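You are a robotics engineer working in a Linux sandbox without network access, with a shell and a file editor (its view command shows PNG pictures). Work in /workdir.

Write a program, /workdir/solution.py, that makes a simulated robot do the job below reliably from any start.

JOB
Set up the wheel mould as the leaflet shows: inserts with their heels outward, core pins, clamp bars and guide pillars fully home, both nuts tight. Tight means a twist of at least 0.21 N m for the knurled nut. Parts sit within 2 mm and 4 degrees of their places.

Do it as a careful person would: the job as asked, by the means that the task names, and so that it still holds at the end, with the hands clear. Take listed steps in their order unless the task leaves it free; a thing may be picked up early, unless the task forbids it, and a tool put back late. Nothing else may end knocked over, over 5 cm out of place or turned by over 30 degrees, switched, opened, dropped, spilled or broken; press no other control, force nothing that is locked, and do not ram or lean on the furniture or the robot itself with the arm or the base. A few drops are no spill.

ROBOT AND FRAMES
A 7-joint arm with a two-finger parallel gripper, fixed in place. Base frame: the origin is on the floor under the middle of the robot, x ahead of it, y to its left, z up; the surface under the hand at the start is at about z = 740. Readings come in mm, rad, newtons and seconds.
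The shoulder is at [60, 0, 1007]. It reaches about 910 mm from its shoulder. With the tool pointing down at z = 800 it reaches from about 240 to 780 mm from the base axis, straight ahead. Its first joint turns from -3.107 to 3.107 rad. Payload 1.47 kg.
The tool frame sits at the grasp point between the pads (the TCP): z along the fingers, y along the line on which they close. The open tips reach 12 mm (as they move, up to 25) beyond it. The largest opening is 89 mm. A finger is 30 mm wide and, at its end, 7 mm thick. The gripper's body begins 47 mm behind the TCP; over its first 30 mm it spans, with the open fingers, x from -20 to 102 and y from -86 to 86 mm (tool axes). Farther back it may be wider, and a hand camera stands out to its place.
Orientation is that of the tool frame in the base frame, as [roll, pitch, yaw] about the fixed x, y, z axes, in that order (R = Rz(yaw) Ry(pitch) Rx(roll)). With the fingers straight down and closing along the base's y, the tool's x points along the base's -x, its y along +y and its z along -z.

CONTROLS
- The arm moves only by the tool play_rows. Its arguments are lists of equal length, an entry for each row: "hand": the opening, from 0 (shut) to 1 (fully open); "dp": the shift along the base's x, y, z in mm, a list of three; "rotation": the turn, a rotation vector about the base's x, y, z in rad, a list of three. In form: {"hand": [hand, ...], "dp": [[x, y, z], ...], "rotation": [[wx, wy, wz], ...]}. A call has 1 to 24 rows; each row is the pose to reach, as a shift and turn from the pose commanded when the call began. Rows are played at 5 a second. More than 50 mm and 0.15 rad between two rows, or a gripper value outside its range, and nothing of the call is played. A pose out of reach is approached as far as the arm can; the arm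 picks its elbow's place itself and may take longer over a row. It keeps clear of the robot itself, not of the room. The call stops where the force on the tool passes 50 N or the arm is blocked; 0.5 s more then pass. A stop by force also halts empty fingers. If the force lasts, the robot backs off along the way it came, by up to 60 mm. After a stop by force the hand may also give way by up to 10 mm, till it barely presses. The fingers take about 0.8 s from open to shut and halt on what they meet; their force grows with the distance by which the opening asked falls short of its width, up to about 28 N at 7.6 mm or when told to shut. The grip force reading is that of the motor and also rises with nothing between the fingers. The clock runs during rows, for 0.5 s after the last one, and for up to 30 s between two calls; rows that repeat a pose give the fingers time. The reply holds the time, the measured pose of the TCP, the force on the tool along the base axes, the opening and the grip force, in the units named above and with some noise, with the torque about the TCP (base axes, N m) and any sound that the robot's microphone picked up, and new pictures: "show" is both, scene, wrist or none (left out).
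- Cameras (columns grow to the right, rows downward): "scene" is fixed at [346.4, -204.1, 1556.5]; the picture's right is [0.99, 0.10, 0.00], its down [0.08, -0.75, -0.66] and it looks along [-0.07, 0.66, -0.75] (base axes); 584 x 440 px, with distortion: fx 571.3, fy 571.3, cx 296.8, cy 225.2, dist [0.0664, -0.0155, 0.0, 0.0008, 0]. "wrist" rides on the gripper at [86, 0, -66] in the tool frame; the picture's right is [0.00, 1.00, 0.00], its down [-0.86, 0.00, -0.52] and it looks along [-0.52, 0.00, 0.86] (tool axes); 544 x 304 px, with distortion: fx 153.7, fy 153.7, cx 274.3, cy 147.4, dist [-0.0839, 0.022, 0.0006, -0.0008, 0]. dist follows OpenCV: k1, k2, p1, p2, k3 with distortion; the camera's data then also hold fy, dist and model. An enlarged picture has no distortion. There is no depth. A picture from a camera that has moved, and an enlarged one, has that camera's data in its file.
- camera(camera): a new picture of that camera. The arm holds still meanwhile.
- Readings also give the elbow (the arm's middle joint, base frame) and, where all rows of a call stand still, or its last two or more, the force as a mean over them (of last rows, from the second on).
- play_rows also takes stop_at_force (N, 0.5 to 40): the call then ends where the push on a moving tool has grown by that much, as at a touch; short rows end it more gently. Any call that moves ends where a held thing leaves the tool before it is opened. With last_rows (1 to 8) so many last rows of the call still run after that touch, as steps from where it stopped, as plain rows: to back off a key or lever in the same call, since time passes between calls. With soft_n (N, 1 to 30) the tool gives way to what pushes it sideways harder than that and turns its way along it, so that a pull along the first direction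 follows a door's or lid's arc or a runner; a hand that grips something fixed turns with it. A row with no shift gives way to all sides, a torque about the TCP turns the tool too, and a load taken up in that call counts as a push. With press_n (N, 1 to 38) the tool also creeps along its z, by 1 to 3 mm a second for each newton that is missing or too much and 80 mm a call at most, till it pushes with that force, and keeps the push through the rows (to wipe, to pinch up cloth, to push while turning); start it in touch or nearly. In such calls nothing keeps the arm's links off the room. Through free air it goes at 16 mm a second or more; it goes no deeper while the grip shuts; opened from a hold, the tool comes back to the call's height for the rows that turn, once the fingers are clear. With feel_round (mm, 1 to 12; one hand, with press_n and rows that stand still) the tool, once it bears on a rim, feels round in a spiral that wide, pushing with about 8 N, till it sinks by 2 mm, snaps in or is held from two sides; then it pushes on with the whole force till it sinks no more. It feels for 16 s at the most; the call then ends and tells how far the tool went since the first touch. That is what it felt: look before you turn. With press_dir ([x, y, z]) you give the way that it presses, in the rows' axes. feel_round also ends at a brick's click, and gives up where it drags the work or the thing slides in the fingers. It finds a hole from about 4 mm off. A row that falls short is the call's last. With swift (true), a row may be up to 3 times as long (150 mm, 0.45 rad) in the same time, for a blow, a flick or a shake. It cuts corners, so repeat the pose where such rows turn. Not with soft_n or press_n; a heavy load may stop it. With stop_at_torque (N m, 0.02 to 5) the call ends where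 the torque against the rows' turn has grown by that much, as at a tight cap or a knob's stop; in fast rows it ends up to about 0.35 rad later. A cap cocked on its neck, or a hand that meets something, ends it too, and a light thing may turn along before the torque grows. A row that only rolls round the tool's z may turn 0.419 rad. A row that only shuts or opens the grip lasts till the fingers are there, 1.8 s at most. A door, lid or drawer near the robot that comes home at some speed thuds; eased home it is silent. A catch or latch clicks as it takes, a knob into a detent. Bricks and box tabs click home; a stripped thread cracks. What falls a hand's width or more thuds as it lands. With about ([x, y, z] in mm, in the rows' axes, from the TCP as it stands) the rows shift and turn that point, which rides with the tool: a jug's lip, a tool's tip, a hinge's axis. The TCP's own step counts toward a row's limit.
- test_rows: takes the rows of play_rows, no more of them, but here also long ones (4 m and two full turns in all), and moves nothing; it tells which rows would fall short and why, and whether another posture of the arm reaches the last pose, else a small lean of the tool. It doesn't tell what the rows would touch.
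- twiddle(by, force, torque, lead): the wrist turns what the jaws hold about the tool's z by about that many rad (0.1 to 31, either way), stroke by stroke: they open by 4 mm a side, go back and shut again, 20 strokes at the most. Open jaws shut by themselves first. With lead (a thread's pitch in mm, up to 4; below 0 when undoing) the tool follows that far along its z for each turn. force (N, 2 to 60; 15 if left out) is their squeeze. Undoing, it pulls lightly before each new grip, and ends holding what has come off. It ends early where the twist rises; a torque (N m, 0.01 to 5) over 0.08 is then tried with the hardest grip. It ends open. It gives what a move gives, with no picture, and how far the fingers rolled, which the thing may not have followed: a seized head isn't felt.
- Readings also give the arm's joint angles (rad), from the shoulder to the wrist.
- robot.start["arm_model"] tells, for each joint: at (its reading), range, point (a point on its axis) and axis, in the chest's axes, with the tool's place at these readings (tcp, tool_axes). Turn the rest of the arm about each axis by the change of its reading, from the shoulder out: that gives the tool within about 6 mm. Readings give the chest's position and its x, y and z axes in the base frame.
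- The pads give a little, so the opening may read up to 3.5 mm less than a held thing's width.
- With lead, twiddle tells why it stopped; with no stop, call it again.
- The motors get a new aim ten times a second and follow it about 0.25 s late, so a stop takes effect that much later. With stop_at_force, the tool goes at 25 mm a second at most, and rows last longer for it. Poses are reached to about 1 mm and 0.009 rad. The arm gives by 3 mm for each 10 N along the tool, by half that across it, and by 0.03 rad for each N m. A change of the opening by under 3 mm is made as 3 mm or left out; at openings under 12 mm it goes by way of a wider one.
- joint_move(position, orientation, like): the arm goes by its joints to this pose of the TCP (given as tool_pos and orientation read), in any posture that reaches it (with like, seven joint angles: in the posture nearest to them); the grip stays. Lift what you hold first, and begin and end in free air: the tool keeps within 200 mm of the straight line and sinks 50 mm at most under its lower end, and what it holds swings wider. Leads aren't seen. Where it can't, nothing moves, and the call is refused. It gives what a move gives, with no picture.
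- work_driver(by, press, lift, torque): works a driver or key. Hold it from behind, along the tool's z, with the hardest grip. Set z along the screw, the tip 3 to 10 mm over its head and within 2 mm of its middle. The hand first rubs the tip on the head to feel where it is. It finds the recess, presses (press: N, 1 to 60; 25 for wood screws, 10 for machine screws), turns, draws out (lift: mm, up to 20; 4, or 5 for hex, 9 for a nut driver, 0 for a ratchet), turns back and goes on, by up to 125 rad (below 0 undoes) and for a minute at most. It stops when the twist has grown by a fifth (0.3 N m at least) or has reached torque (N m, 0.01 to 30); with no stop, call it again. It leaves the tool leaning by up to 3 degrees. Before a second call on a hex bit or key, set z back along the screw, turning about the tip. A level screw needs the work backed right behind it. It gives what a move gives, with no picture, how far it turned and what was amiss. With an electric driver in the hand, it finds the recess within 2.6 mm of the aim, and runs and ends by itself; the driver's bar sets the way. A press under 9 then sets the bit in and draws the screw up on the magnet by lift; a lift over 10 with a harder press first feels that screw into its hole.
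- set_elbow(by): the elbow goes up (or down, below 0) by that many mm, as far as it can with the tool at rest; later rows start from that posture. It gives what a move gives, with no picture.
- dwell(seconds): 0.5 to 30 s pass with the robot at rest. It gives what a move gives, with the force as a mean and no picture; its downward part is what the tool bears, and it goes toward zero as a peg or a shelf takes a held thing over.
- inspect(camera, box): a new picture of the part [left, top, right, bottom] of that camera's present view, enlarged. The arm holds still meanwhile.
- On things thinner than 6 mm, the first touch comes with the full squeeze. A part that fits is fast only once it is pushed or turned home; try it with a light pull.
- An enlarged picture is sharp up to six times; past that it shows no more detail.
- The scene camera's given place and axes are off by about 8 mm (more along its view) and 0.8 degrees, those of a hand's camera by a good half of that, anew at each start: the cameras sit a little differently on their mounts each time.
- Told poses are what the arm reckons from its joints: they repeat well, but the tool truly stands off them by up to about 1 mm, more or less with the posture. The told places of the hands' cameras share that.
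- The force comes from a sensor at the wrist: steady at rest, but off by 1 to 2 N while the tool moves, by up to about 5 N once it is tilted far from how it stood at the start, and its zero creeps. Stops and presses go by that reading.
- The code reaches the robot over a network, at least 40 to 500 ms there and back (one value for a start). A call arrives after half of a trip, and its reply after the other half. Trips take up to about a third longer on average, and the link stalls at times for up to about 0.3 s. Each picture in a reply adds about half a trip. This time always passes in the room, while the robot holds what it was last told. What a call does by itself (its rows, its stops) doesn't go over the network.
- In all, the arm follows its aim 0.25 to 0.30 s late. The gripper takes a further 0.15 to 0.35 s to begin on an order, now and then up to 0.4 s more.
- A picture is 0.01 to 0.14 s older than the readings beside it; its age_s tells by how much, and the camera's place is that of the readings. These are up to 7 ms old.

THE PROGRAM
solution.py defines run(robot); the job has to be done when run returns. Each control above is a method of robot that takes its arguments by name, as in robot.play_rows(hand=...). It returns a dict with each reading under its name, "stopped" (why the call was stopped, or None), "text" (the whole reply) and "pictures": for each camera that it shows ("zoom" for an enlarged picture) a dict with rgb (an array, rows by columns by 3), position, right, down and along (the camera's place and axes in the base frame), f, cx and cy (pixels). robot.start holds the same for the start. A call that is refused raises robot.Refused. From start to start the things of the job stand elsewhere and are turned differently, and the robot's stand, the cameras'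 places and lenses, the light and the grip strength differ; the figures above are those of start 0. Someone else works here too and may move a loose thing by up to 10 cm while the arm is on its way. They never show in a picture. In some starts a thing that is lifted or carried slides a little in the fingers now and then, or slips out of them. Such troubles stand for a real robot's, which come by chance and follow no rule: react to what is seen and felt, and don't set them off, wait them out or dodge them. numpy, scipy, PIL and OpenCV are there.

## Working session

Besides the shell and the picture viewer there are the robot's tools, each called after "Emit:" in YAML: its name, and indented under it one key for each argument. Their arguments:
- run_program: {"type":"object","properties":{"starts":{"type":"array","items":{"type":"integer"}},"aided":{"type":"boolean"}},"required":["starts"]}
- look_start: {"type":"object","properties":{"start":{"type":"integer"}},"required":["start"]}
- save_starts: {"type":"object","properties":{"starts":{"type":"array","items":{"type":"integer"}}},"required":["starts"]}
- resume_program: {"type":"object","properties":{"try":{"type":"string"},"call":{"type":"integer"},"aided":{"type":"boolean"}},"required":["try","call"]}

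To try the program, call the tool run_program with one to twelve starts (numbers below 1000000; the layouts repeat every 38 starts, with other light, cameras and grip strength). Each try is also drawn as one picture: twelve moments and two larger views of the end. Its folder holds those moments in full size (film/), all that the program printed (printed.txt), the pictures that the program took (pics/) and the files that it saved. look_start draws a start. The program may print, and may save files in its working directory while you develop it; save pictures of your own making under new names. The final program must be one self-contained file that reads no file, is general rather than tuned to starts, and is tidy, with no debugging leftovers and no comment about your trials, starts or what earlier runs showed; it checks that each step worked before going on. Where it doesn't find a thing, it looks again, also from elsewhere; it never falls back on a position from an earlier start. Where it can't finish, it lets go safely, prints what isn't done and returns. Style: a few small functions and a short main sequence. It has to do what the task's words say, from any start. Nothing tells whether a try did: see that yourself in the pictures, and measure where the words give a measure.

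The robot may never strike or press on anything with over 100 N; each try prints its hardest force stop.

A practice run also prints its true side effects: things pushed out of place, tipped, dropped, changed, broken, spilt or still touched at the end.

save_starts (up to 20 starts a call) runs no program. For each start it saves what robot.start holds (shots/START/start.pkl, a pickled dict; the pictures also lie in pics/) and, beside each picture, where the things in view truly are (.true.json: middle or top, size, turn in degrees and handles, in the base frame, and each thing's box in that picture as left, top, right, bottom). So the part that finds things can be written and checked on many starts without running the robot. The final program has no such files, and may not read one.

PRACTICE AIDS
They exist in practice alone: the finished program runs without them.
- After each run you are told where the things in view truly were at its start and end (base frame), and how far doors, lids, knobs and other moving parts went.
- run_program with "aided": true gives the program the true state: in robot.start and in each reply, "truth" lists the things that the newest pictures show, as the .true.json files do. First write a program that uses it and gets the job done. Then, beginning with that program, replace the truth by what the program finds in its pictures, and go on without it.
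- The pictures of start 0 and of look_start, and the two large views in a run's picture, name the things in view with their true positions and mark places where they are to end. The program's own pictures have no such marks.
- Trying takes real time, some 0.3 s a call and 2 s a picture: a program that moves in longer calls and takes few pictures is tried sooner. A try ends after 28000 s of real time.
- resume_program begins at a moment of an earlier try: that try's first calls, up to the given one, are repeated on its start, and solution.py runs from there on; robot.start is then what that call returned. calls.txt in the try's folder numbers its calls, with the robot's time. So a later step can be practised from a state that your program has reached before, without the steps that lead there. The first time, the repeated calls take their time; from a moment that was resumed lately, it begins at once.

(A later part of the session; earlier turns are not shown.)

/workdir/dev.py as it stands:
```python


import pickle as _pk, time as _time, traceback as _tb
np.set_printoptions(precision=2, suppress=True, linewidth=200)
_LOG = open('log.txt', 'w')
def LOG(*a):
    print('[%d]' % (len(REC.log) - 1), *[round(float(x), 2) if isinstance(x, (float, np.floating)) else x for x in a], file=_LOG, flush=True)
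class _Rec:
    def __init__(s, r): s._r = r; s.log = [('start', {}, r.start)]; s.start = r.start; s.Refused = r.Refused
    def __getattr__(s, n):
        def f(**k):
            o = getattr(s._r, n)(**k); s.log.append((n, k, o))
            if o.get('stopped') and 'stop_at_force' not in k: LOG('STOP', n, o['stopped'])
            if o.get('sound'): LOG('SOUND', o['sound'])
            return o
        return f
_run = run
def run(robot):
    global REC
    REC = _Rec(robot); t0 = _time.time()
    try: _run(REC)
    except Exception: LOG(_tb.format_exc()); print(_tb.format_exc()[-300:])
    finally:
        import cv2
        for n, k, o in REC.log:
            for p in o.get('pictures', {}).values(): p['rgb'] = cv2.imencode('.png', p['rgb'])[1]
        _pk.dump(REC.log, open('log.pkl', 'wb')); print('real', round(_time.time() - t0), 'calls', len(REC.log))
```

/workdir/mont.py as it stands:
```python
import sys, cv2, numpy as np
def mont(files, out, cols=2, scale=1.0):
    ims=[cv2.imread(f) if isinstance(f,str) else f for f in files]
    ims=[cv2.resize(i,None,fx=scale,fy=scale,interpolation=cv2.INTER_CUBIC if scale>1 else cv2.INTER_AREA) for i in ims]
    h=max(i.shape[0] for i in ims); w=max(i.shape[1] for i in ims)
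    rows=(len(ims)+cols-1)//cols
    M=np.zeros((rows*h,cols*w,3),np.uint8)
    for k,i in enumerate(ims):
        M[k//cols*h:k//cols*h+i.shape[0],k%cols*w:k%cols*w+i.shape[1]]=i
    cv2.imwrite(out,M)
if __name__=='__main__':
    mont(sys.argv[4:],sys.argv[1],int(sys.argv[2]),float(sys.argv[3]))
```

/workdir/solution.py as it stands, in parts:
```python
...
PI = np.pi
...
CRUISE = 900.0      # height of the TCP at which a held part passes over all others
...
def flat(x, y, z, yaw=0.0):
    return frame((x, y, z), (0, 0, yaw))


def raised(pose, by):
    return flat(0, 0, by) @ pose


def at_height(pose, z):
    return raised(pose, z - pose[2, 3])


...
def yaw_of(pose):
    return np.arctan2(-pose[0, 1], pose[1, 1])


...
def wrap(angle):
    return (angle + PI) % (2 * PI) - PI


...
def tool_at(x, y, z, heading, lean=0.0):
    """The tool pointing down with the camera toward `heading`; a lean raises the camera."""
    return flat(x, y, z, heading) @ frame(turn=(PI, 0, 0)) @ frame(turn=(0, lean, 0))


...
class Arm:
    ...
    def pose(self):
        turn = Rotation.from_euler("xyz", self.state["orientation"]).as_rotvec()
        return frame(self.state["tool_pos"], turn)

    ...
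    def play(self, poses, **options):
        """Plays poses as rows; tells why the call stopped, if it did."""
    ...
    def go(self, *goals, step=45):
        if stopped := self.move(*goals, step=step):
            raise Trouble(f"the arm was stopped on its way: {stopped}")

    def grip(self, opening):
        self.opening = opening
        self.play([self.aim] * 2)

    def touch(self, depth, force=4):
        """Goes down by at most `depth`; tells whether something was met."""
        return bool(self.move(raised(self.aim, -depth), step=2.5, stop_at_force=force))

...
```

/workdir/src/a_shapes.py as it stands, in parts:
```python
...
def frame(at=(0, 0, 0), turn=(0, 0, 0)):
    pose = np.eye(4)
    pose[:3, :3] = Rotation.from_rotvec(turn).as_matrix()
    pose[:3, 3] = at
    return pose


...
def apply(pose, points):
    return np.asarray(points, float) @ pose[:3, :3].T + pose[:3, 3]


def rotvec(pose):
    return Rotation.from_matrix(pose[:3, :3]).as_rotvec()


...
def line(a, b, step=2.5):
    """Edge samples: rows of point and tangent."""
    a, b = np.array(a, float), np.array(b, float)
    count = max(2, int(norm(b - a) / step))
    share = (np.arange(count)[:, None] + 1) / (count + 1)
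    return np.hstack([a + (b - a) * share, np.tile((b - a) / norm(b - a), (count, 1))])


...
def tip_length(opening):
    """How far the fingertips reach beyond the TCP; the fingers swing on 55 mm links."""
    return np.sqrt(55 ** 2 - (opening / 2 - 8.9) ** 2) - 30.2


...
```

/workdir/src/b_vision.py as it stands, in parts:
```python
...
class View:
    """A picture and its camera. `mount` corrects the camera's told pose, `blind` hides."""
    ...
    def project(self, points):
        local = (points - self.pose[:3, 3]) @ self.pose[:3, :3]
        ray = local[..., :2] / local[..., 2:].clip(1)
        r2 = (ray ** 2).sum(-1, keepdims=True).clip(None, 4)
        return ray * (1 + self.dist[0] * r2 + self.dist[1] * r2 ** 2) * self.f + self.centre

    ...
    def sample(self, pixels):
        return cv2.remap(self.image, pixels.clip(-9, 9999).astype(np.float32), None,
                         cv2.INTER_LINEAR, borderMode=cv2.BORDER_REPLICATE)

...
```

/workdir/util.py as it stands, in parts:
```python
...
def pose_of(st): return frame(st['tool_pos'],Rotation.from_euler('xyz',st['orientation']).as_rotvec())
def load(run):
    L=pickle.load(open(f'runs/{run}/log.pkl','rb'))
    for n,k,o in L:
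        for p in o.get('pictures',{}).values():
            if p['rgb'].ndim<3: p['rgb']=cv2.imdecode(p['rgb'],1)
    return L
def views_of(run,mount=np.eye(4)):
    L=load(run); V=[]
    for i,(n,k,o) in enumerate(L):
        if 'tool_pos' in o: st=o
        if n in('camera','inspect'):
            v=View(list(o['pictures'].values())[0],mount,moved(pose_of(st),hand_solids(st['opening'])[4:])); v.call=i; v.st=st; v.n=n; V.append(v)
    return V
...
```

View /workdir/runs/008_start3/film.png

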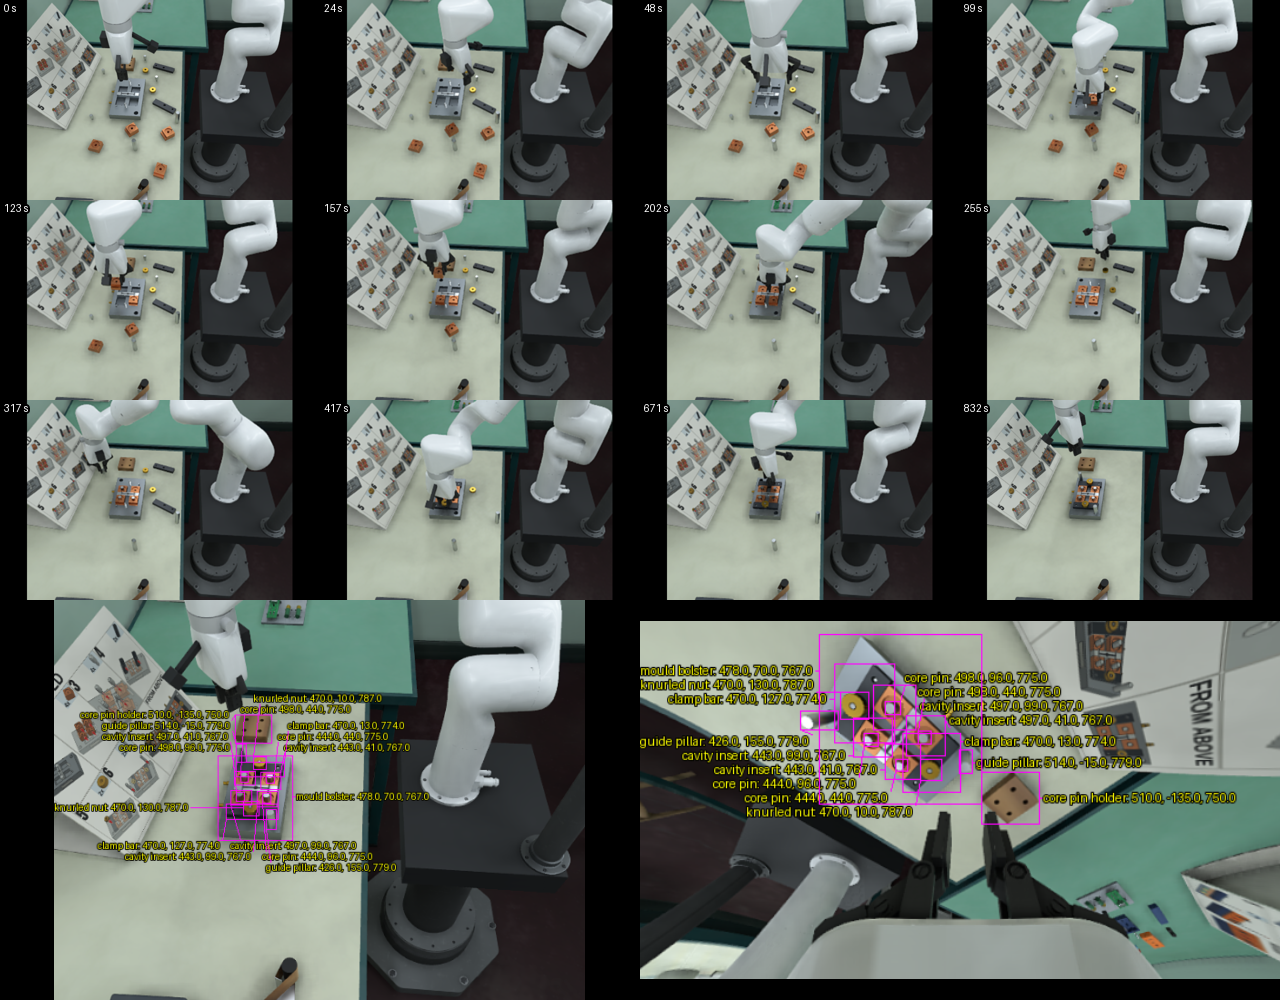

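```bash
cd /workdir && tail -3 runs/008_start3/calls.txt; cat > exp2.py <<'EOF'
def run(robot):
    st=robot.start
    if 'wrist' not in st.get('pictures',{}): st['pictures']=robot.camera(camera='wrist')['pictures']
    arm=Arm(robot); B=flat(471.4,69.5,767.2,-PI/2)
    arm.grip(0)
    for name,x,y,top in [('plate',-82,30,0),('pillar',85.1,44.2,46),('pillar',-85.1,-44.2,46),('pin',26.1,27,23),('pin',-26.1,-27,23)]:
        g=B@tool_at(x,y,top+24.2+5,PI/2 if name=='plate' else 0)
        arm.go(at_height(arm.aim,CRUISE),at_height(g,CRUISE),g)
        arm.touch(10); out=[(arm.pose[2,3]-24.2-767.2,arm.state['contact_force'][2])]
        for f in (8,20,36,8):
            arm.play([arm.aim]*10,press_n=f); out.append((arm.pose[2,3]-24.2-767.2,arm.state['contact_force'][2]))
        LOG(name,np.array(out).ravel())
        arm.go(raised(arm.aim,10))
    arm.go(at_height(arm.aim,CRUISE)); arm.grip(35)
    g=B@tool_at(60,0,26.8+24.5-9,PI/2+.4)
    arm.go(at_height(g,CRUISE),g); arm.grip(0); t0=arm.state['torque'][2]; y0=yaw_of(arm.pose)
    for k in range(14):
        arm.play([arm.aim@flat(0,0,0,.02)]*4)
        LOG('turn',np.degrees(wrap(yaw_of(arm.pose)-y0)),arm.state['torque'][2]-t0,arm.state['opening'])
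    arm.grip(35); arm.go(at_height(arm.aim,CRUISE))
EOF
cat src/[a-c]*.py exp2.py dev.py > solution.py
```

```text
374 830.3 s play_rows
375 830.5 s inspect
376 832.0 s play_rows
```

Emit:
resume_program:
  try: "008_start3"
  call: 376

```text
start 3: the program ran to its end; ended at 965 s after 68 calls; force stops 0; side effects: none; picture: runs/009_start3/film.png
truly, at the start (base frame, mm): cavity insert middle [315.0, 377.0, 753.0], turned 75.0 degrees; core pin middle [427.0, -176.0, 755.0], turned 177.0 degrees; cavity insert middle [436.0, 224.0, 753.0], turned 39.0 degrees; core pin middle [599.0, 178.0, 755.0], turned 43.0 degrees; cavity insert middle [556.0, 299.0, 753.0], turned -13.0 degrees; core pin middle [361.0, -45.0, 755.0], turned -179.0 degrees; cavity insert middle [297.0, 231.0, 753.0], turned 34.0 degrees; core pin middle [607.0, -73.0, 755.0], turned -116.0 degrees; clamp bar middle [333.0, -124.0, 746.0], turned 72.0 degrees; guide pillar middle [263.0, 172.0, 775.0], turned -88.0 degrees; clamp bar middle [318.0, 100.0, 746.0], turned -118.0 degrees; guide pillar middle [411.0, 298.0, 775.0], turned -89.0 degrees; knurled nut middle [373.0, 16.0, 747.0], turned 145.0 degrees; knurled nut middle [418.0, -101.0, 747.0], turned 79.0 degrees; mould bolster middle [478.0, 70.0, 767.0], turned -90.0 degrees; core pin holder middle [510.0, -135.0, 750.0], turned -90.0 degrees
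truly, at the end (base frame, mm): cavity insert middle [498.0, 99.0, 767.0], turned 90.0 degrees; core pin middle [498.0, 44.0, 775.0], turned -92.0 degrees; cavity insert middle [444.0, 41.0, 767.0], turned -90.0 degrees; core pin middle [498.0, 96.0, 775.0], turned -18.0 degrees; cavity insert middle [498.0, 41.0, 767.0], turned -90.0 degrees; core pin middle [444.0, 96.0, 775.0], turned 151.0 degrees; cavity insert middle [444.0, 99.0, 767.0], turned 90.0 degrees; core pin middle [444.0, 44.0, 775.0], turned 4.0 degrees; clamp bar middle [470.0, 127.0, 774.0], turned 90.0 degrees; guide pillar middle [514.0, -15.0, 779.0], turned -89.0 degrees; clamp bar middle [470.0, 13.0, 774.0], turned -90.0 degrees; guide pillar middle [426.0, 155.0, 779.0], turned -60.0 degrees; knurled nut middle [470.0, 10.0, 787.0], turned -179.0 degrees; knurled nut middle [470.0, 130.0, 787.0], turned 145.0 degrees; mould bolster middle [478.0, 70.0, 767.0], turned -90.0 degrees; core pin holder middle [510.0, -135.0, 750.0], turned -90.0 degrees
real 99 calls 69
```

```bash
cd /workdir && cat runs/009_start3/log.txt; python3 - <<'EOF'
from util import *
V={v.call:v for v in views_of('008_start3')}
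mont([V[c].rgb[...,::-1] for c in (55,56,61,151,152,157,247,248,252,293,301,345,346,351,53)],'v/a.png',3,1)
EOF
```

```text
[10] plate [ 5.3  0.8  5.2  7.2  5.1 19.   5.  38.   5.2  7.1]
[19] pillar [46.8 -0.1 46.8  8.5 46.8 20.3 46.9 37.  46.8  8.3]
[28] pillar [46.9  0.3 47.   7.3 47.  18.8 47.  33.8 47.  10.7]
[37] pin [23.3  0.5 23.2  8.2 23.2 19.3 23.1 35.6 23.2  8.1]
[46] pin [23.2 -0.4 23.2  7.5 23.1 17.4 23.3 35.3 23.4 11. ]
[53] turn -0.75 0.17 27.9
[54] turn -1.89 0.19 27.9
[55] turn -2.81 0.12 27.9
[56] turn -4.13 0.19 27.9
[57] turn -5.33 0.12 27.9
[58] turn -6.7 0.15 27.9
[59] turn -7.51 0.12 27.9
[60] turn -8.82 0.09 27.9
[61] turn -10.03 0.14 27.6
[62] turn -11.35 0.09 27.6
[63] turn -12.2 0.12 27.6
[64] turn -13.29 0.04 27.6
[65] turn -14.61 -0.01 27.6
[66] turn -16.04 -0.01 27.2
```

View /workdir/v/a.png

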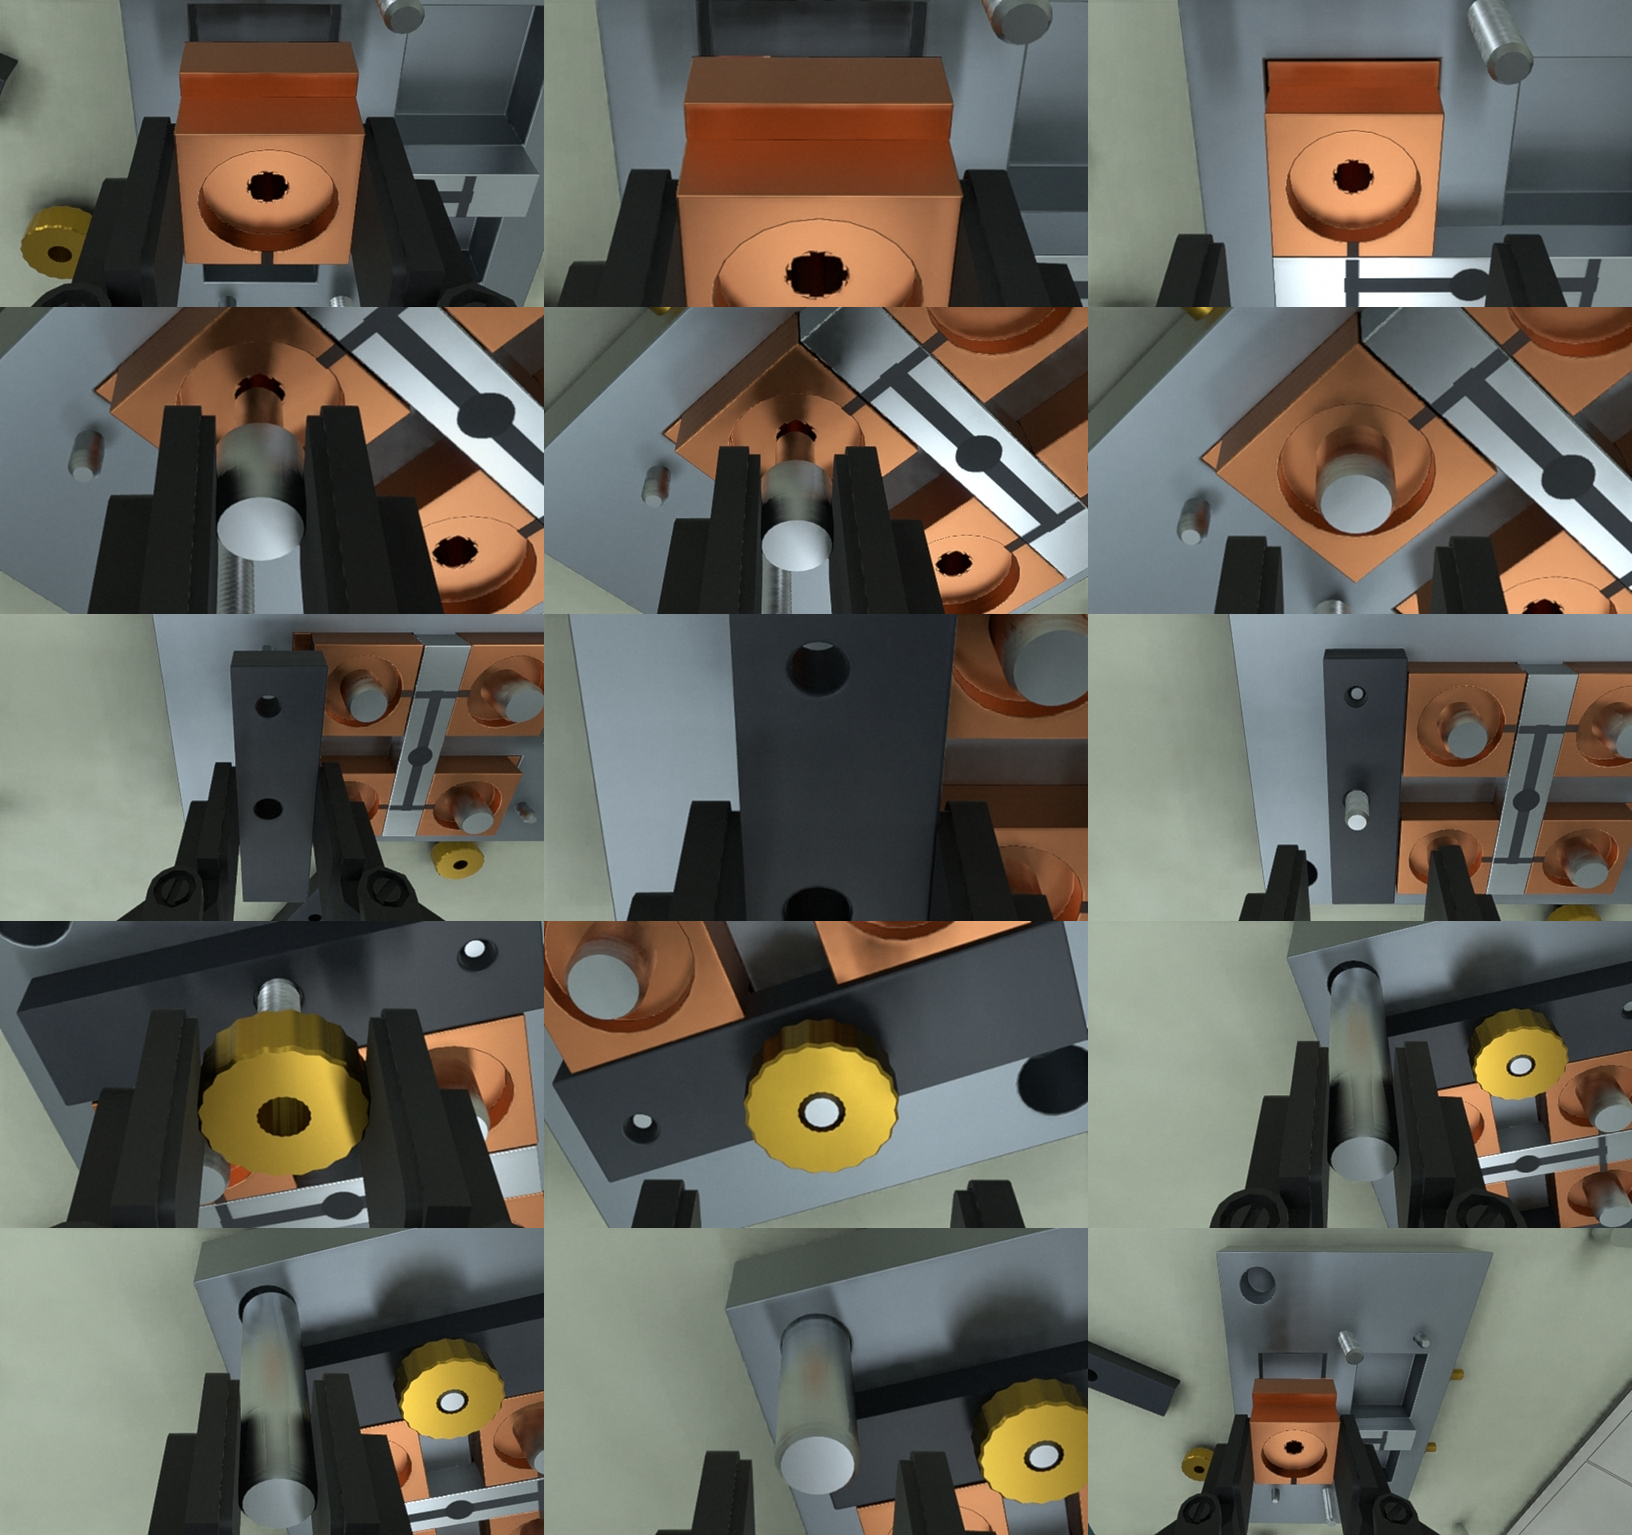

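```bash
cd /workdir && python3 - <<'EOF'
from util import *
L=load('009_start3')
for i in range(49,69): n,k,o=L[i]; print(i,o['torque'],o['contact_force'],o['finger_force'],o['opening'],np.round(o['orientation'][2],3))
print(L[53][2]['text'])
mt=frame([-3.28,2.57,-5.32],np.array([-0.73,-0.29,0.5])/1000)
V={v.call:v for v in views_of('008_start3',mt)}
ims=[]
for c in (345,53,37):
    v=V[c] if c in V else V[38]; T=pose_of(v.st); k=5
    ys,zs=np.meshgrid(np.arange(-10,90,1/k),np.arange(-60,40,1/k))
    im=v.sample(v.project(apply(T,np.stack([15+0*ys,ys,zs],-1))))
    im=(255*(im/255)**.45).astype(np.uint8)[...,::-1].copy()
    for g in range(-60,100,10):
        cv2.line(im,((g+10)*k,0),((g+10)*k,999),(255,0,0) if g==0 else (255,200,150),1); cv2.line(im,(0,(g+60)*k),(999,(g+60)*k),(255,0,0) if g==0 else (255,200,150),1)
    ims.append(im); print(v.st['opening'],tip_length(v.st['opening']))
mont(ims,'v/a.png',3,1)
EOF
```

```text
49 [0.11, -0.18, 0.0] [-1.0, -0.8, -0.7] 0.1 34.8 -1.573
50 [0.07, -0.15, 0.0] [-0.9, -0.7, -0.4] 0.1 34.8 0.4
51 [0.06, -0.18, 0.01] [-1.1, -0.5, -0.2] 0.0 34.8 0.4
52 [0.14, -0.21, 0.02] [-0.7, -0.5, -0.4] 27.9 27.9 0.4
53 [0.14, -0.12, 0.19] [-0.2, -0.9, -0.4] 27.9 27.9 0.387
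54 [0.16, -0.08, 0.21] [-0.6, -1.0, -0.4] 27.7 27.9 0.367
55 [0.2, -0.1, 0.14] [-0.7, -1.1, -0.4] 27.6 27.9 0.351
56 [0.15, -0.14, 0.21] [-0.8, -1.1, -0.2] 28.4 27.9 0.328
57 [0.16, -0.11, 0.14] [-0.4, -1.2, -0.1] 27.6 27.9 0.307
58 [0.13, -0.16, 0.17] [-1.1, -1.3, -0.3] 28.0 27.9 0.283
59 [0.13, -0.19, 0.14] [-0.3, -1.1, -0.4] 28.0 27.9 0.269
60 [0.03, -0.25, 0.11] [-0.8, -0.9, -0.5] 28.4 27.9 0.246
61 [0.11, -0.16, 0.16] [-1.1, -0.7, -0.5] 28.5 27.6 0.225
62 [0.11, -0.14, 0.11] [-0.5, -0.9, -0.4] 28.5 27.6 0.202
63 [0.15, -0.11, 0.14] [-0.6, -0.9, -0.3] 28.3 27.6 0.187
64 [0.16, -0.11, 0.06] [-0.6, -1.0, -0.2] 28.1 27.6 0.168
65 [0.25, -0.11, 0.01] [-0.1, -0.9, -0.3] 28.2 27.6 0.145
66 [0.13, -0.22, 0.01] [-1.1, -0.9, -0.2] 28.3 27.2 0.12
67 [0.1, -0.18, 0.01] [-1.0, -0.7, -0.4] 0.1 35.1 0.12
68 [0.18, -0.19, 0.0] [-1.0, -1.4, -0.8] 0.1 35.1 0.12
time: 940.7
tool_pos: [471.3, 9.8, 808.9]
orientation: [3.138, 0.002, 0.387]
contact_force: [-0.2, -0.9, -0.4]
mean force: [-0.58, -0.98, -0.37]
torque: [0.14, -0.12, 0.19]
opening: 27.9
finger_force: 27.9
joint angles: [1.724, -0.785, -1.663, 2.37, -1.009, 0.99, 0.354]
elbow: [144.2, -199.9, 1211.0]
joints allow a turn about the tool's z of: [3.142, -3.491]
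chest position: [-0.1, -0.0, 1006.9]
chest axes: [[1.0, 0.0, 0.0], [0.0, 1.0, 0.0], [0.0, 0.0, 1.0]]
16.0 24.79263587063272
35.9 24.050322579686107
88.7 11.851129592437825
```

View /workdir/v/a.png

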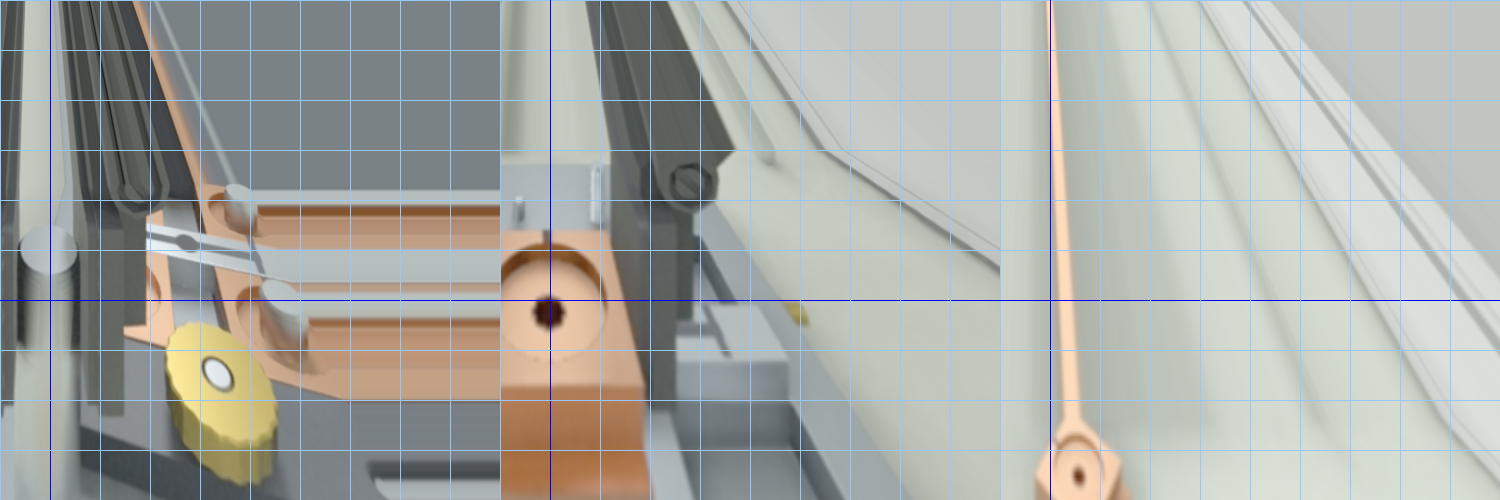

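```bash
cd /workdir && cat > exp2.py <<'EOF'
def run(robot):
    st=robot.start
    if 'wrist' not in st.get('pictures',{}): st['pictures']=robot.camera(camera='wrist')['pictures']
    arm=Arm(robot); B=flat(470.8,69.8,767.2,-PI/2)
    def nuts():
        r=robot.camera(camera='wrist'); t=r['truth']; t=t['things'] if isinstance(t,dict) else t
        return [(x['centre'],x['yaw']) for x in t if 'nut' in x['name']]
    arm.grip(36)
    g=B@tool_at(60,0,26.8+24.5-9,PI/2+.4)
    arm.go(at_height(arm.aim,CRUISE),at_height(g,CRUISE),g)
    def tw(**k):
        arm.state=robot.twiddle(**k); arm.aim=arm.pose; arm.opening=arm.state['opening']; s=arm.state
        LOG(k,s['stopped'],s['fingers rolled'],s['strokes'],s['tool_pos'],nuts())
    LOG(nuts())
    tw(by=-.6,force=28)
    for t in (.05,.1,.15,.2,.25,.3,.35,.4,.5,.6,.8):
        tw(by=1.5,force=28,torque=t,lead=1.25)
    arm.go(at_height(arm.aim,CRUISE)); arm.grip(0)
    for hd,ds in ((PI/2,(6,8,10,12,14,17,20,24,28,33,38,44)),(0,(12,14,16,18,21,25,30))):
        for d in ds:
            g=B@tool_at(-93.1-d,-44.2,47+24.2+5,hd)
            arm.go(at_height(arm.aim,g[2,3]),g)
            met=arm.touch(72,force=3); p=(inv(B)@arm.pose)[:3,3]
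            LOG(hd,d,met,-93.1-p[0],47+24.2-p[2])
    arm.go(at_height(arm.aim,CRUISE))
EOF
cat src/[a-c]*.py exp2.py dev.py > solution.py; python3 - <<'EOF'
from util import *
L=load('009_start3')
for i in range(3,11): n,k,o=L[i]; print(i,o['tool_pos'],o['orientation'],o['contact_force'],o['torque'],o['stopped'])
EOF
```

```text
3 [514.8, -15.6, 900.1] [-3.14, -0.002, 0.78] [-0.2, -0.4, -0.6] [0.07, -0.08, 0.01] None
4 [502.1, 151.1, 900.1] [3.138, 0.0, -0.002] [-0.7, -0.5, -0.5] [0.06, -0.13, 0.0] None
5 [500.9, 151.8, 796.7] [-3.141, 0.001, 0.002] [-1.1, 0.3, 0.4] [0.07, -0.19, 0.0] None
6 [500.8, 151.3, 796.7] [-3.14, 0.002, 0.0] [-1.1, -0.6, 0.8] [0.04, -0.13, 0.0] stopped in row 3: the force on the tool changed by as much as was asked; the commanded pose now lies on the row's line, as far along as the tool got
7 [500.8, 151.5, 796.6] [3.141, 0.002, 0.0] [-3.2, -2.4, 7.2] [-0.05, -0.08, -0.02] None
8 [500.9, 151.6, 796.5] [3.136, 0.0, 0.0] [-7.6, -5.0, 19.0] [-0.23, -0.01, -0.06] None
9 [500.9, 151.8, 796.4] [3.128, -0.002, -0.002] [-14.2, -8.9, 38.0] [-0.54, 0.1, -0.11] None
10 [501.0, 151.5, 796.6] [3.142, 0.002, 0.0] [-3.4, -2.2, 7.1] [-0.08, -0.1, -0.04] None
```

Emit:
resume_program:
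  try: "008_start3"
  call: 376
  aided: true

```text
start 3: the program ran to its end; ended at 1196 s after 104 calls; force stops 0; side effects: none; picture: runs/010_start3/film.png
truly, at the start (base frame, mm): cavity insert middle [315.0, 377.0, 753.0], turned 75.0 degrees; core pin middle [427.0, -176.0, 755.0], turned 177.0 degrees; cavity insert middle [436.0, 224.0, 753.0], turned 39.0 degrees; core pin middle [599.0, 178.0, 755.0], turned 43.0 degrees; cavity insert middle [556.0, 299.0, 753.0], turned -13.0 degrees; core pin middle [361.0, -45.0, 755.0], turned -179.0 degrees; cavity insert middle [297.0, 231.0, 753.0], turned 34.0 degrees; core pin middle [607.0, -73.0, 755.0], turned -116.0 degrees; clamp bar middle [333.0, -124.0, 746.0], turned 72.0 degrees; guide pillar middle [263.0, 172.0, 775.0], turned -88.0 degrees; clamp bar middle [318.0, 100.0, 746.0], turned -118.0 degrees; guide pillar middle [411.0, 298.0, 775.0], turned -89.0 degrees; knurled nut middle [373.0, 16.0, 747.0], turned 145.0 degrees; knurled nut middle [418.0, -101.0, 747.0], turned 79.0 degrees; mould bolster middle [478.0, 70.0, 767.0], turned -90.0 degrees; core pin holder middle [510.0, -135.0, 750.0], turned -90.0 degrees
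truly, at the end (base frame, mm): cavity insert middle [497.0, 99.0, 767.0], turned 90.0 degrees; core pin middle [498.0, 44.0, 775.0], turned -92.0 degrees; cavity insert middle [443.0, 41.0, 767.0], turned -90.0 degrees; core pin middle [498.0, 96.0, 775.0], turned -18.0 degrees; cavity insert middle [497.0, 41.0, 767.0], turned -90.0 degrees; core pin middle [444.0, 96.0, 775.0], turned 150.0 degrees; cavity insert middle [443.0, 99.0, 767.0], turned 90.0 degrees; core pin middle [444.0, 44.0, 775.0], turned 4.0 degrees; clamp bar middle [470.0, 127.0, 774.0], turned 90.0 degrees; guide pillar middle [426.0, 155.0, 779.0], turned -59.0 degrees; knurled nut middle [470.0, 130.0, 787.0], turned 145.0 degrees; mould bolster middle [478.0, 70.0, 767.0], turned -90.0 degrees; mould leaflet middle [760.0, 16.0, 873.0], turned -96.0 degrees; shipping label middle [525.0, 555.0, 815.0], turned -90.0 degrees; red tape gun middle [358.0, 584.0, 769.0], turned -70.0 degrees; label feeder middle [551.0, 555.0, 777.0], turned -90.0 degrees
real 189 calls 105
```

```bash
cd /workdir && cat runs/010_start3/log.txt | grep -v STOP | cut -c1-260
```

```text
[6] [([470.0, 10.0, 787.0], -178.0), ([470.0, 130.0, 787.0], 145.0)]
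[8] {'by': -0.6, 'force': 28} it turns too hard, or the strokes slip, at about 0.37 N m -0.38 2 [470.9, 9.5, 809.4] [([470.0, 10.0, 787.0], -171.0), ([470.0, 130.0, 787.0], 145.0)]
[10] {'by': 1.5, 'force': 28, 'torque': 0.05, 'lead': 1.25} the twist at the wrist rose to the torque asked for 0.0 2 [470.9, 9.5, 809.4] [([470.0, 10.0, 787.0], -172.0), ([470.0, 130.0, 787.0], 145.0)]
[12] {'by': 1.5, 'force': 28, 'torque': 0.1, 'lead': 1.25} the twist at the wrist rose to the torque asked for 0.0 2 [470.8, 9.4, 809.4] [([470.0, 10.0, 787.0], -172.0), ([470.0, 130.0, 787.0], 145.0)]
[14] {'by': 1.5, 'force': 28, 'torque': 0.15, 'lead': 1.25} the twist at the wrist rose to the torque asked for 0.0 2 [470.8, 9.4, 809.4] [([470.0, 10.0, 787.0], -172.0), ([470.0, 130.0, 787.0], 145.0)]
[16] {'by': 1.5, 'force': 28, 'torque': 0.2, 'lead': 1.25} the twist at the wrist rose to the torque asked for 0.0 2 [470.9, 9.5, 809.4] [([470.0, 10.0, 787.0], -174.0), ([470.0, 130.0, 787.0], 145.0)]
[18] {'by': 1.5, 'force': 28, 'torque': 0.25, 'lead': 1.25} the twist at the wrist rose to the torque asked for 0.02 2 [471.1, 9.6, 809.5] [([470.0, 10.0, 787.0], -176.0), ([470.0, 130.0, 787.0], 145.0)]
[20] {'by': 1.5, 'force': 28, 'torque': 0.3, 'lead': 1.25} the twist at the wrist rose to the torque asked for 0.02 2 [470.7, 9.2, 809.4] [([470.0, 10.0, 787.0], -180.0), ([470.0, 130.0, 787.0], 145.0)]
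[22] {'by': 1.5, 'force': 28, 'torque': 0.35, 'lead': 1.25} None 1.5 3 [471.1, 9.5, 809.0] [([470.0, 10.0, 787.0], 179.0), ([470.0, 130.0, 787.0], 145.0)]
[24] {'by': 1.5, 'force': 28, 'torque': 0.4, 'lead': 1.25} None 1.5 2 [471.1, 9.4, 808.7] [([470.0, 10.0, 787.0], 179.0), ([470.0, 130.0, 787.0], 145.0)]
[26] {'by': 1.5, 'force': 28, 'torque': 0.5, 'lead': 1.25} None 1.5 2 [470.2, 9.0, 808.2] [([470.0, 10.0, 787.0], 178.0), ([470.0, 130.0, 787.0], 145.0)]
[28] {'by': 1.5, 'force': 28, 'torque': 0.6, 'lead': 1.25} None 1.5 2 [470.7, 9.2, 807.7] [([470.0, 10.0, 787.0], 178.0), ([470.0, 130.0, 787.0], 145.0)]
[30] {'by': 1.5, 'force': 28, 'torque': 0.8, 'lead': 1.25} None 1.5 2 [471.0, 9.3, 808.1] [([470.0, 10.0, 787.0], 177.0), ([470.0, 130.0, 787.0], 145.0)]
[35] 1.57 6 True 6.2 8.0
[38] 1.57 8 True 7.8 8.0
[41] 1.57 10 True 11.2 8.1
[45] 1.57 12 True 12.7 43.0
[49] 1.57 14 True 13.5 43.4
[53] 1.57 17 True 17.1 47.3
[57] 1.57 20 True 19.9 49.9
[61] 1.57 24 True 24.4 55.1
[65] 1.57 28 True 29.1 56.5
[69] 1.57 33 True 33.1 56.9
[73] 1.57 38 True 38.5 58.1
[77] 1.57 44 True 43.6 59.9
[80] 0 12 True 12.7 0.1
[83] 0 14 True 13.9 0.3
[87] 0 16 True 15.7 45.5
[91] 0 18 True 18.2 45.7
[95] 0 21 True 21.4 45.5
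[99] 0 25 False 25.3 66.9
[103] 0 30 False 30.1 66.9
```

```bash
cd /workdir && python3 - <<'EOF'
from util import *
L=load('008_start3'); cmd=pose_of(L[0][2]); cam=inv(cmd)@View(L[0][2]['pictures']['wrist']).told
for i,(n,k,o) in enumerate(L[1:160],1):
    if n=='play_rows':
        d=np.array(k['dp'][-1]); cmd=cmd.copy(); cmd[:3,3]+=d; cmd[:3,:3]=Rotation.from_rotvec(k['rotation'][-1]).as_matrix()@cmd[:3,:3]
        P=pose_of(o); e=P[:3,3]-cmd[:3,3]; r=rotvec(P@inv(cmd))*1000
        if i>38 and i<106 or i>140: print(i,len(k['dp']),d,'err',e,r.round(),'S' if o['stopped'] else '')
        if o['stopped'] or 'press_n' in k: cmd=P
    elif n=='inspect' and (i>38 and i<106 or i>140):
        Q=View(o['pictures']['zoom']).told@inv(cam); print('      pic',Q[:3,3]-P[:3,3],(rotvec(Q@inv(P))*1000).round())
EOF
```

```text
39 2 [0. 0. 0.] err [0.05 0.01 0.4 ] [ 1.  0. -4.] 
40 9 [-116.03 -110.63  -97.22] err [ 0.08 -0.17  0.42] [-2. -3. -1.] 
      pic [ 0.19 -0.07 -0.2 ] [ 3. -2.  1.]
42 1 [-0.33  0.26  0.  ] err [ 0.31 -0.53  0.62] [-2. -5. -2.] 
43 3 [ -0.08   0.22 -85.  ] err [-0.61  0.05 -0.67] [-5.  2. -2.] 
      pic [1.22 0.28 0.24] [ 4. -1.  1.]
45 1 [  0.72  -0.27 -17.82] err [-0.13  0.52  0.25] [-0.  1. -3.] 
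46 6 [ -0.19  -0.19 -16.37] err [-0.04  0.51  0.02] [ 1. -2. -3.] 
47 2 [0. 0. 0.] err [-0.04  0.51  0.12] [ 2. -3. -3.] 
48 4 [  0.     0.   119.68] err [-0.64 -0.49  0.34] [ 2.  0. -3.] 
49 9 [ 148.5  -132.58   -0.16] err [ 0.36  0.38 -0.1 ] [1. 3. 1.] 
      pic [-0.13 -0.18 -0.04] [-1. -2.  1.]
      pic [-0.23 -0.17 -0.05] [-1. -2.  0.]
52 2 [ -0.83  -0.63 -67.42] err [-0.1   0.21  0.72] [-3.  0. -1.] 
      pic [ 0.47  0.   -0.13] [3. 1. 0.]
54 1 [ 0.19 -0.3  -9.28] err [0.01 0.51 0.3 ] [-3.  1.  1.] 
      pic [0.41 0.06 0.02] [ 2. -0. -0.]
      pic [0.4  0.07 0.03] [ 2. -0. -0.]
57 21 [ -0.04  -0.13 -31.  ] err [-0.36  0.84 15.  ] [-3.  1.  2.] S
58 8 [0. 0. 0.] err [ -0.3  -0.2 -13.1] [ 2. -0. -9.] S
59 2 [0. 0. 0.] err [ 0.3 -0.1  0. ] [ 2. -0. -0.] 
60 2 [ 0.  0. 45.] err [-0.3  0.1 -0.3] [ 2. -1. -0.] 
      pic [1.44 0.18 0.15] [1. 0. 1.]
62 2 [0. 0. 0.] err [ 0.7  0.  -0.2] [ 2. -0. -0.] 
63 2 [ 0.    0.   61.05] err [0.7  0.3  0.45] [ 4. -3. -0.] 
64 9 [-128.22  279.07   -0.24] err [ 1.22  0.73 -0.11] [-3. -9.  1.] 
      pic [ 0.03  0.06 -0.09] [3. 1. 2.]
66 1 [-0.45 -0.99  0.08] err [-0.12  0.03  0.11] [ 5. -0.  0.] 
67 3 [  0.35   0.14 -84.96] err [ 0.13  0.09 -0.33] [ 1. -1.  2.] 
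      pic [0.77 0.36 0.28] [ 3. -2. -2.]
69 1 [ -0.07  -0.25 -18.85] err [ 0.1  -0.26 -0.28] [ 1. -3. -3.] 
70 6 [  0.08   0.17 -15.93] err [ 0.33 -0.03  0.45] [ 1. -3. -5.] 
71 2 [0. 0. 0.] err [ 0.23 -0.13  0.55] [ 1. -3. -5.] 
72 4 [  0.     0.   119.48] err [ 0.13 -0.63 -0.03] [ 1. -3. -5.] 
73 10 [ 182.79 -278.82    0.12] err [ 0.04 -0.61 -0.35] [ 0. -3. -1.] 
      pic [0.38 0.16 0.06] [ 1. -1. -0.]
      pic [0.37 0.37 0.05] [ 2. -0. -0.]
76 2 [ -0.23   0.84 -67.  ] err [-0.74 -0.15 -0.05] [-1. -4.  0.] 
      pic [1.24 0.19 0.1 ] [ 2. -1. -0.]
78 1 [ 0.5  -0.84 -9.  ] err [ 0.16 -0.1   0.55] [-1. -6.  0.] 
      pic [ 0.33  0.27 -0.66] [ 2.  1. -0.]
      pic [ 0.31  0.28 -0.58] [ 2.  1. -0.]
81 21 [ -0.15  -0.08 -31.24] err [ 0.51  0.78 15.29] [-2. -5.  1.] S
82 8 [0. 0. 0.] err [ -1.1  -0.5 -13.3] [ 4.  3. -1.] S
83 2 [0. 0. 0.] err [0.2 0.2 0. ] [-0.  0.  0.] 
84 2 [ 0.  0. 45.] err [0.1 0.1 0.1] [-0. -1. -0.] 
      pic [ 0.12  0.32 -0.67] [1. 1. 2.]
86 2 [0. 0. 0.] err [ 0.   0.3 -0.3] [-0. -0.  2.] 
87 2 [ 0.   0.  60.5] err [ 0.5 -0.1 -0.1] [-0. -1. -0.] 
88 17 [ 56.62 203.36   0.  ] err [ 0.28  0.24 -0.2 ] [-2.  2. -3.] 
      pic [ 0.48 -0.3   0.15] [ 0. -3.  2.]
90 1 [-0.27  0.22  0.04] err [ 0.45 -0.28 -0.04] [-3.  1.  2.] 
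91 3 [ -0.08   0.17 -84.96] err [0.43 0.46 0.33] [-3.  3.  3.] 
      pic [ 0.5  -0.04 -0.76] [-0. -3.  1.]
93 1 [  0.12  -0.07 -19.17] err [0.21 0.42 0.6 ] [-2.  0. -1.] 
94 6 [  0.06  -0.1  -16.21] err [0.35 0.33 0.01] [-4.  2. -1.] 
95 2 [0. 0. 0.] err [ 0.45  0.43 -0.69] [-2. -1. -1.] 
96 4 [  0.     0.   120.38] err [0.35 0.23 0.13] [-2. -1. -3.] 
97 13 [ -56.19 -256.56   -0.12] err [0.43 0.28 0.15] [-2.  0. -1.] 
      pic [ 0.06 -0.41 -0.19] [-1. -2.  2.]
      pic [ 0.12 -0.39 -0.16] [-0. -2.  2.]
100 2 [  0.29   0.73 -68.98] err [ 0.35  0.05 -0.07] [-1. -1.  2.] 
      pic [ 0.1  -0.63 -0.07] [-1. -1. -0.]
102 1 [-0.12  0.41 -8.96] err [ 0.67  0.34 -0.51] [-1. -2.  6.] 
      pic [ 0.18 -0.44  0.2 ] [-1. -2.  0.]
      pic [ 0.19 -0.45  0.17] [-2. -2.  0.]
105 21 [ -0.12  -0.06 -30.8 ] err [ 0.89 -0.3  26.79] [-1. -2.  7.] S
141 1 [ -0.92   0.14 -18.93] err [-0.71 -0.49 -6.25] [1. 3. 1.] 
142 5 [  0.25   0.32 -15.01] err [ 0.14  0.69 -6.34] [0. 3. 1.] 
143 2 [0. 0. 0.] err [ 0.04  0.59 -6.34] [0. 3. 1.] 
144 4 [  0.     0.   114.28] err [-0.46 -0.11 -6.02] [0. 3. 1.] 
145 10 [-100.62  -81.33   -0.12] err [-0.54  0.42 -6.3 ] [-0. -0.  2.] 
      pic [ 0.65 -1.1  -0.29] [-1. -3. -0.]
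      pic [ 0.82 -0.75 -0.2 ] [-1. -3.  0.]
148 2 [ -0.21  -0.64 -66.96] err [-0.52 -0.14 -6.04] [ 4. -2. -1.] 
      pic [ 0.35 -0.31 -0.25] [-0. -2.  1.]
150 1 [-0.15  0.34 -9.08] err [ 0.03 -0.18 -6.36] [ 4. -3. -2.] 
      pic [ 0.2  -0.33 -0.2 ] [-1. -3.  1.]
      pic [ 0.2  -0.32 -0.17] [-0. -3.  1.]
153 13 [ -0.18   0.12 -18.92] err [-0.59  0.31 -5.64] [ 5. -4. -2.] 
154 8 [0. 0. 0.] err [-0.49  0.31 -5.74] [ 2. -4. -4.] 
155 2 [0. 0. 0.] err [ 0.  -0.1  0.2] [ 3. -0.  2.] 
156 2 [ 0.  0. 45.] err [ 0.5  0.2 -6.8] [ 3. -3.  2.] 
      pic [ 0.29 -0.4  -0.16] [-0.  1.  0.]
158 2 [0. 0. 0.] err [ 0.5 -0.1 -7.1] [ 3. -0.  2.] 
159 2 [ 0.    0.   56.42] err [ 0.5  -0.2  -7.82] [ 3. -0.  2.] 
```

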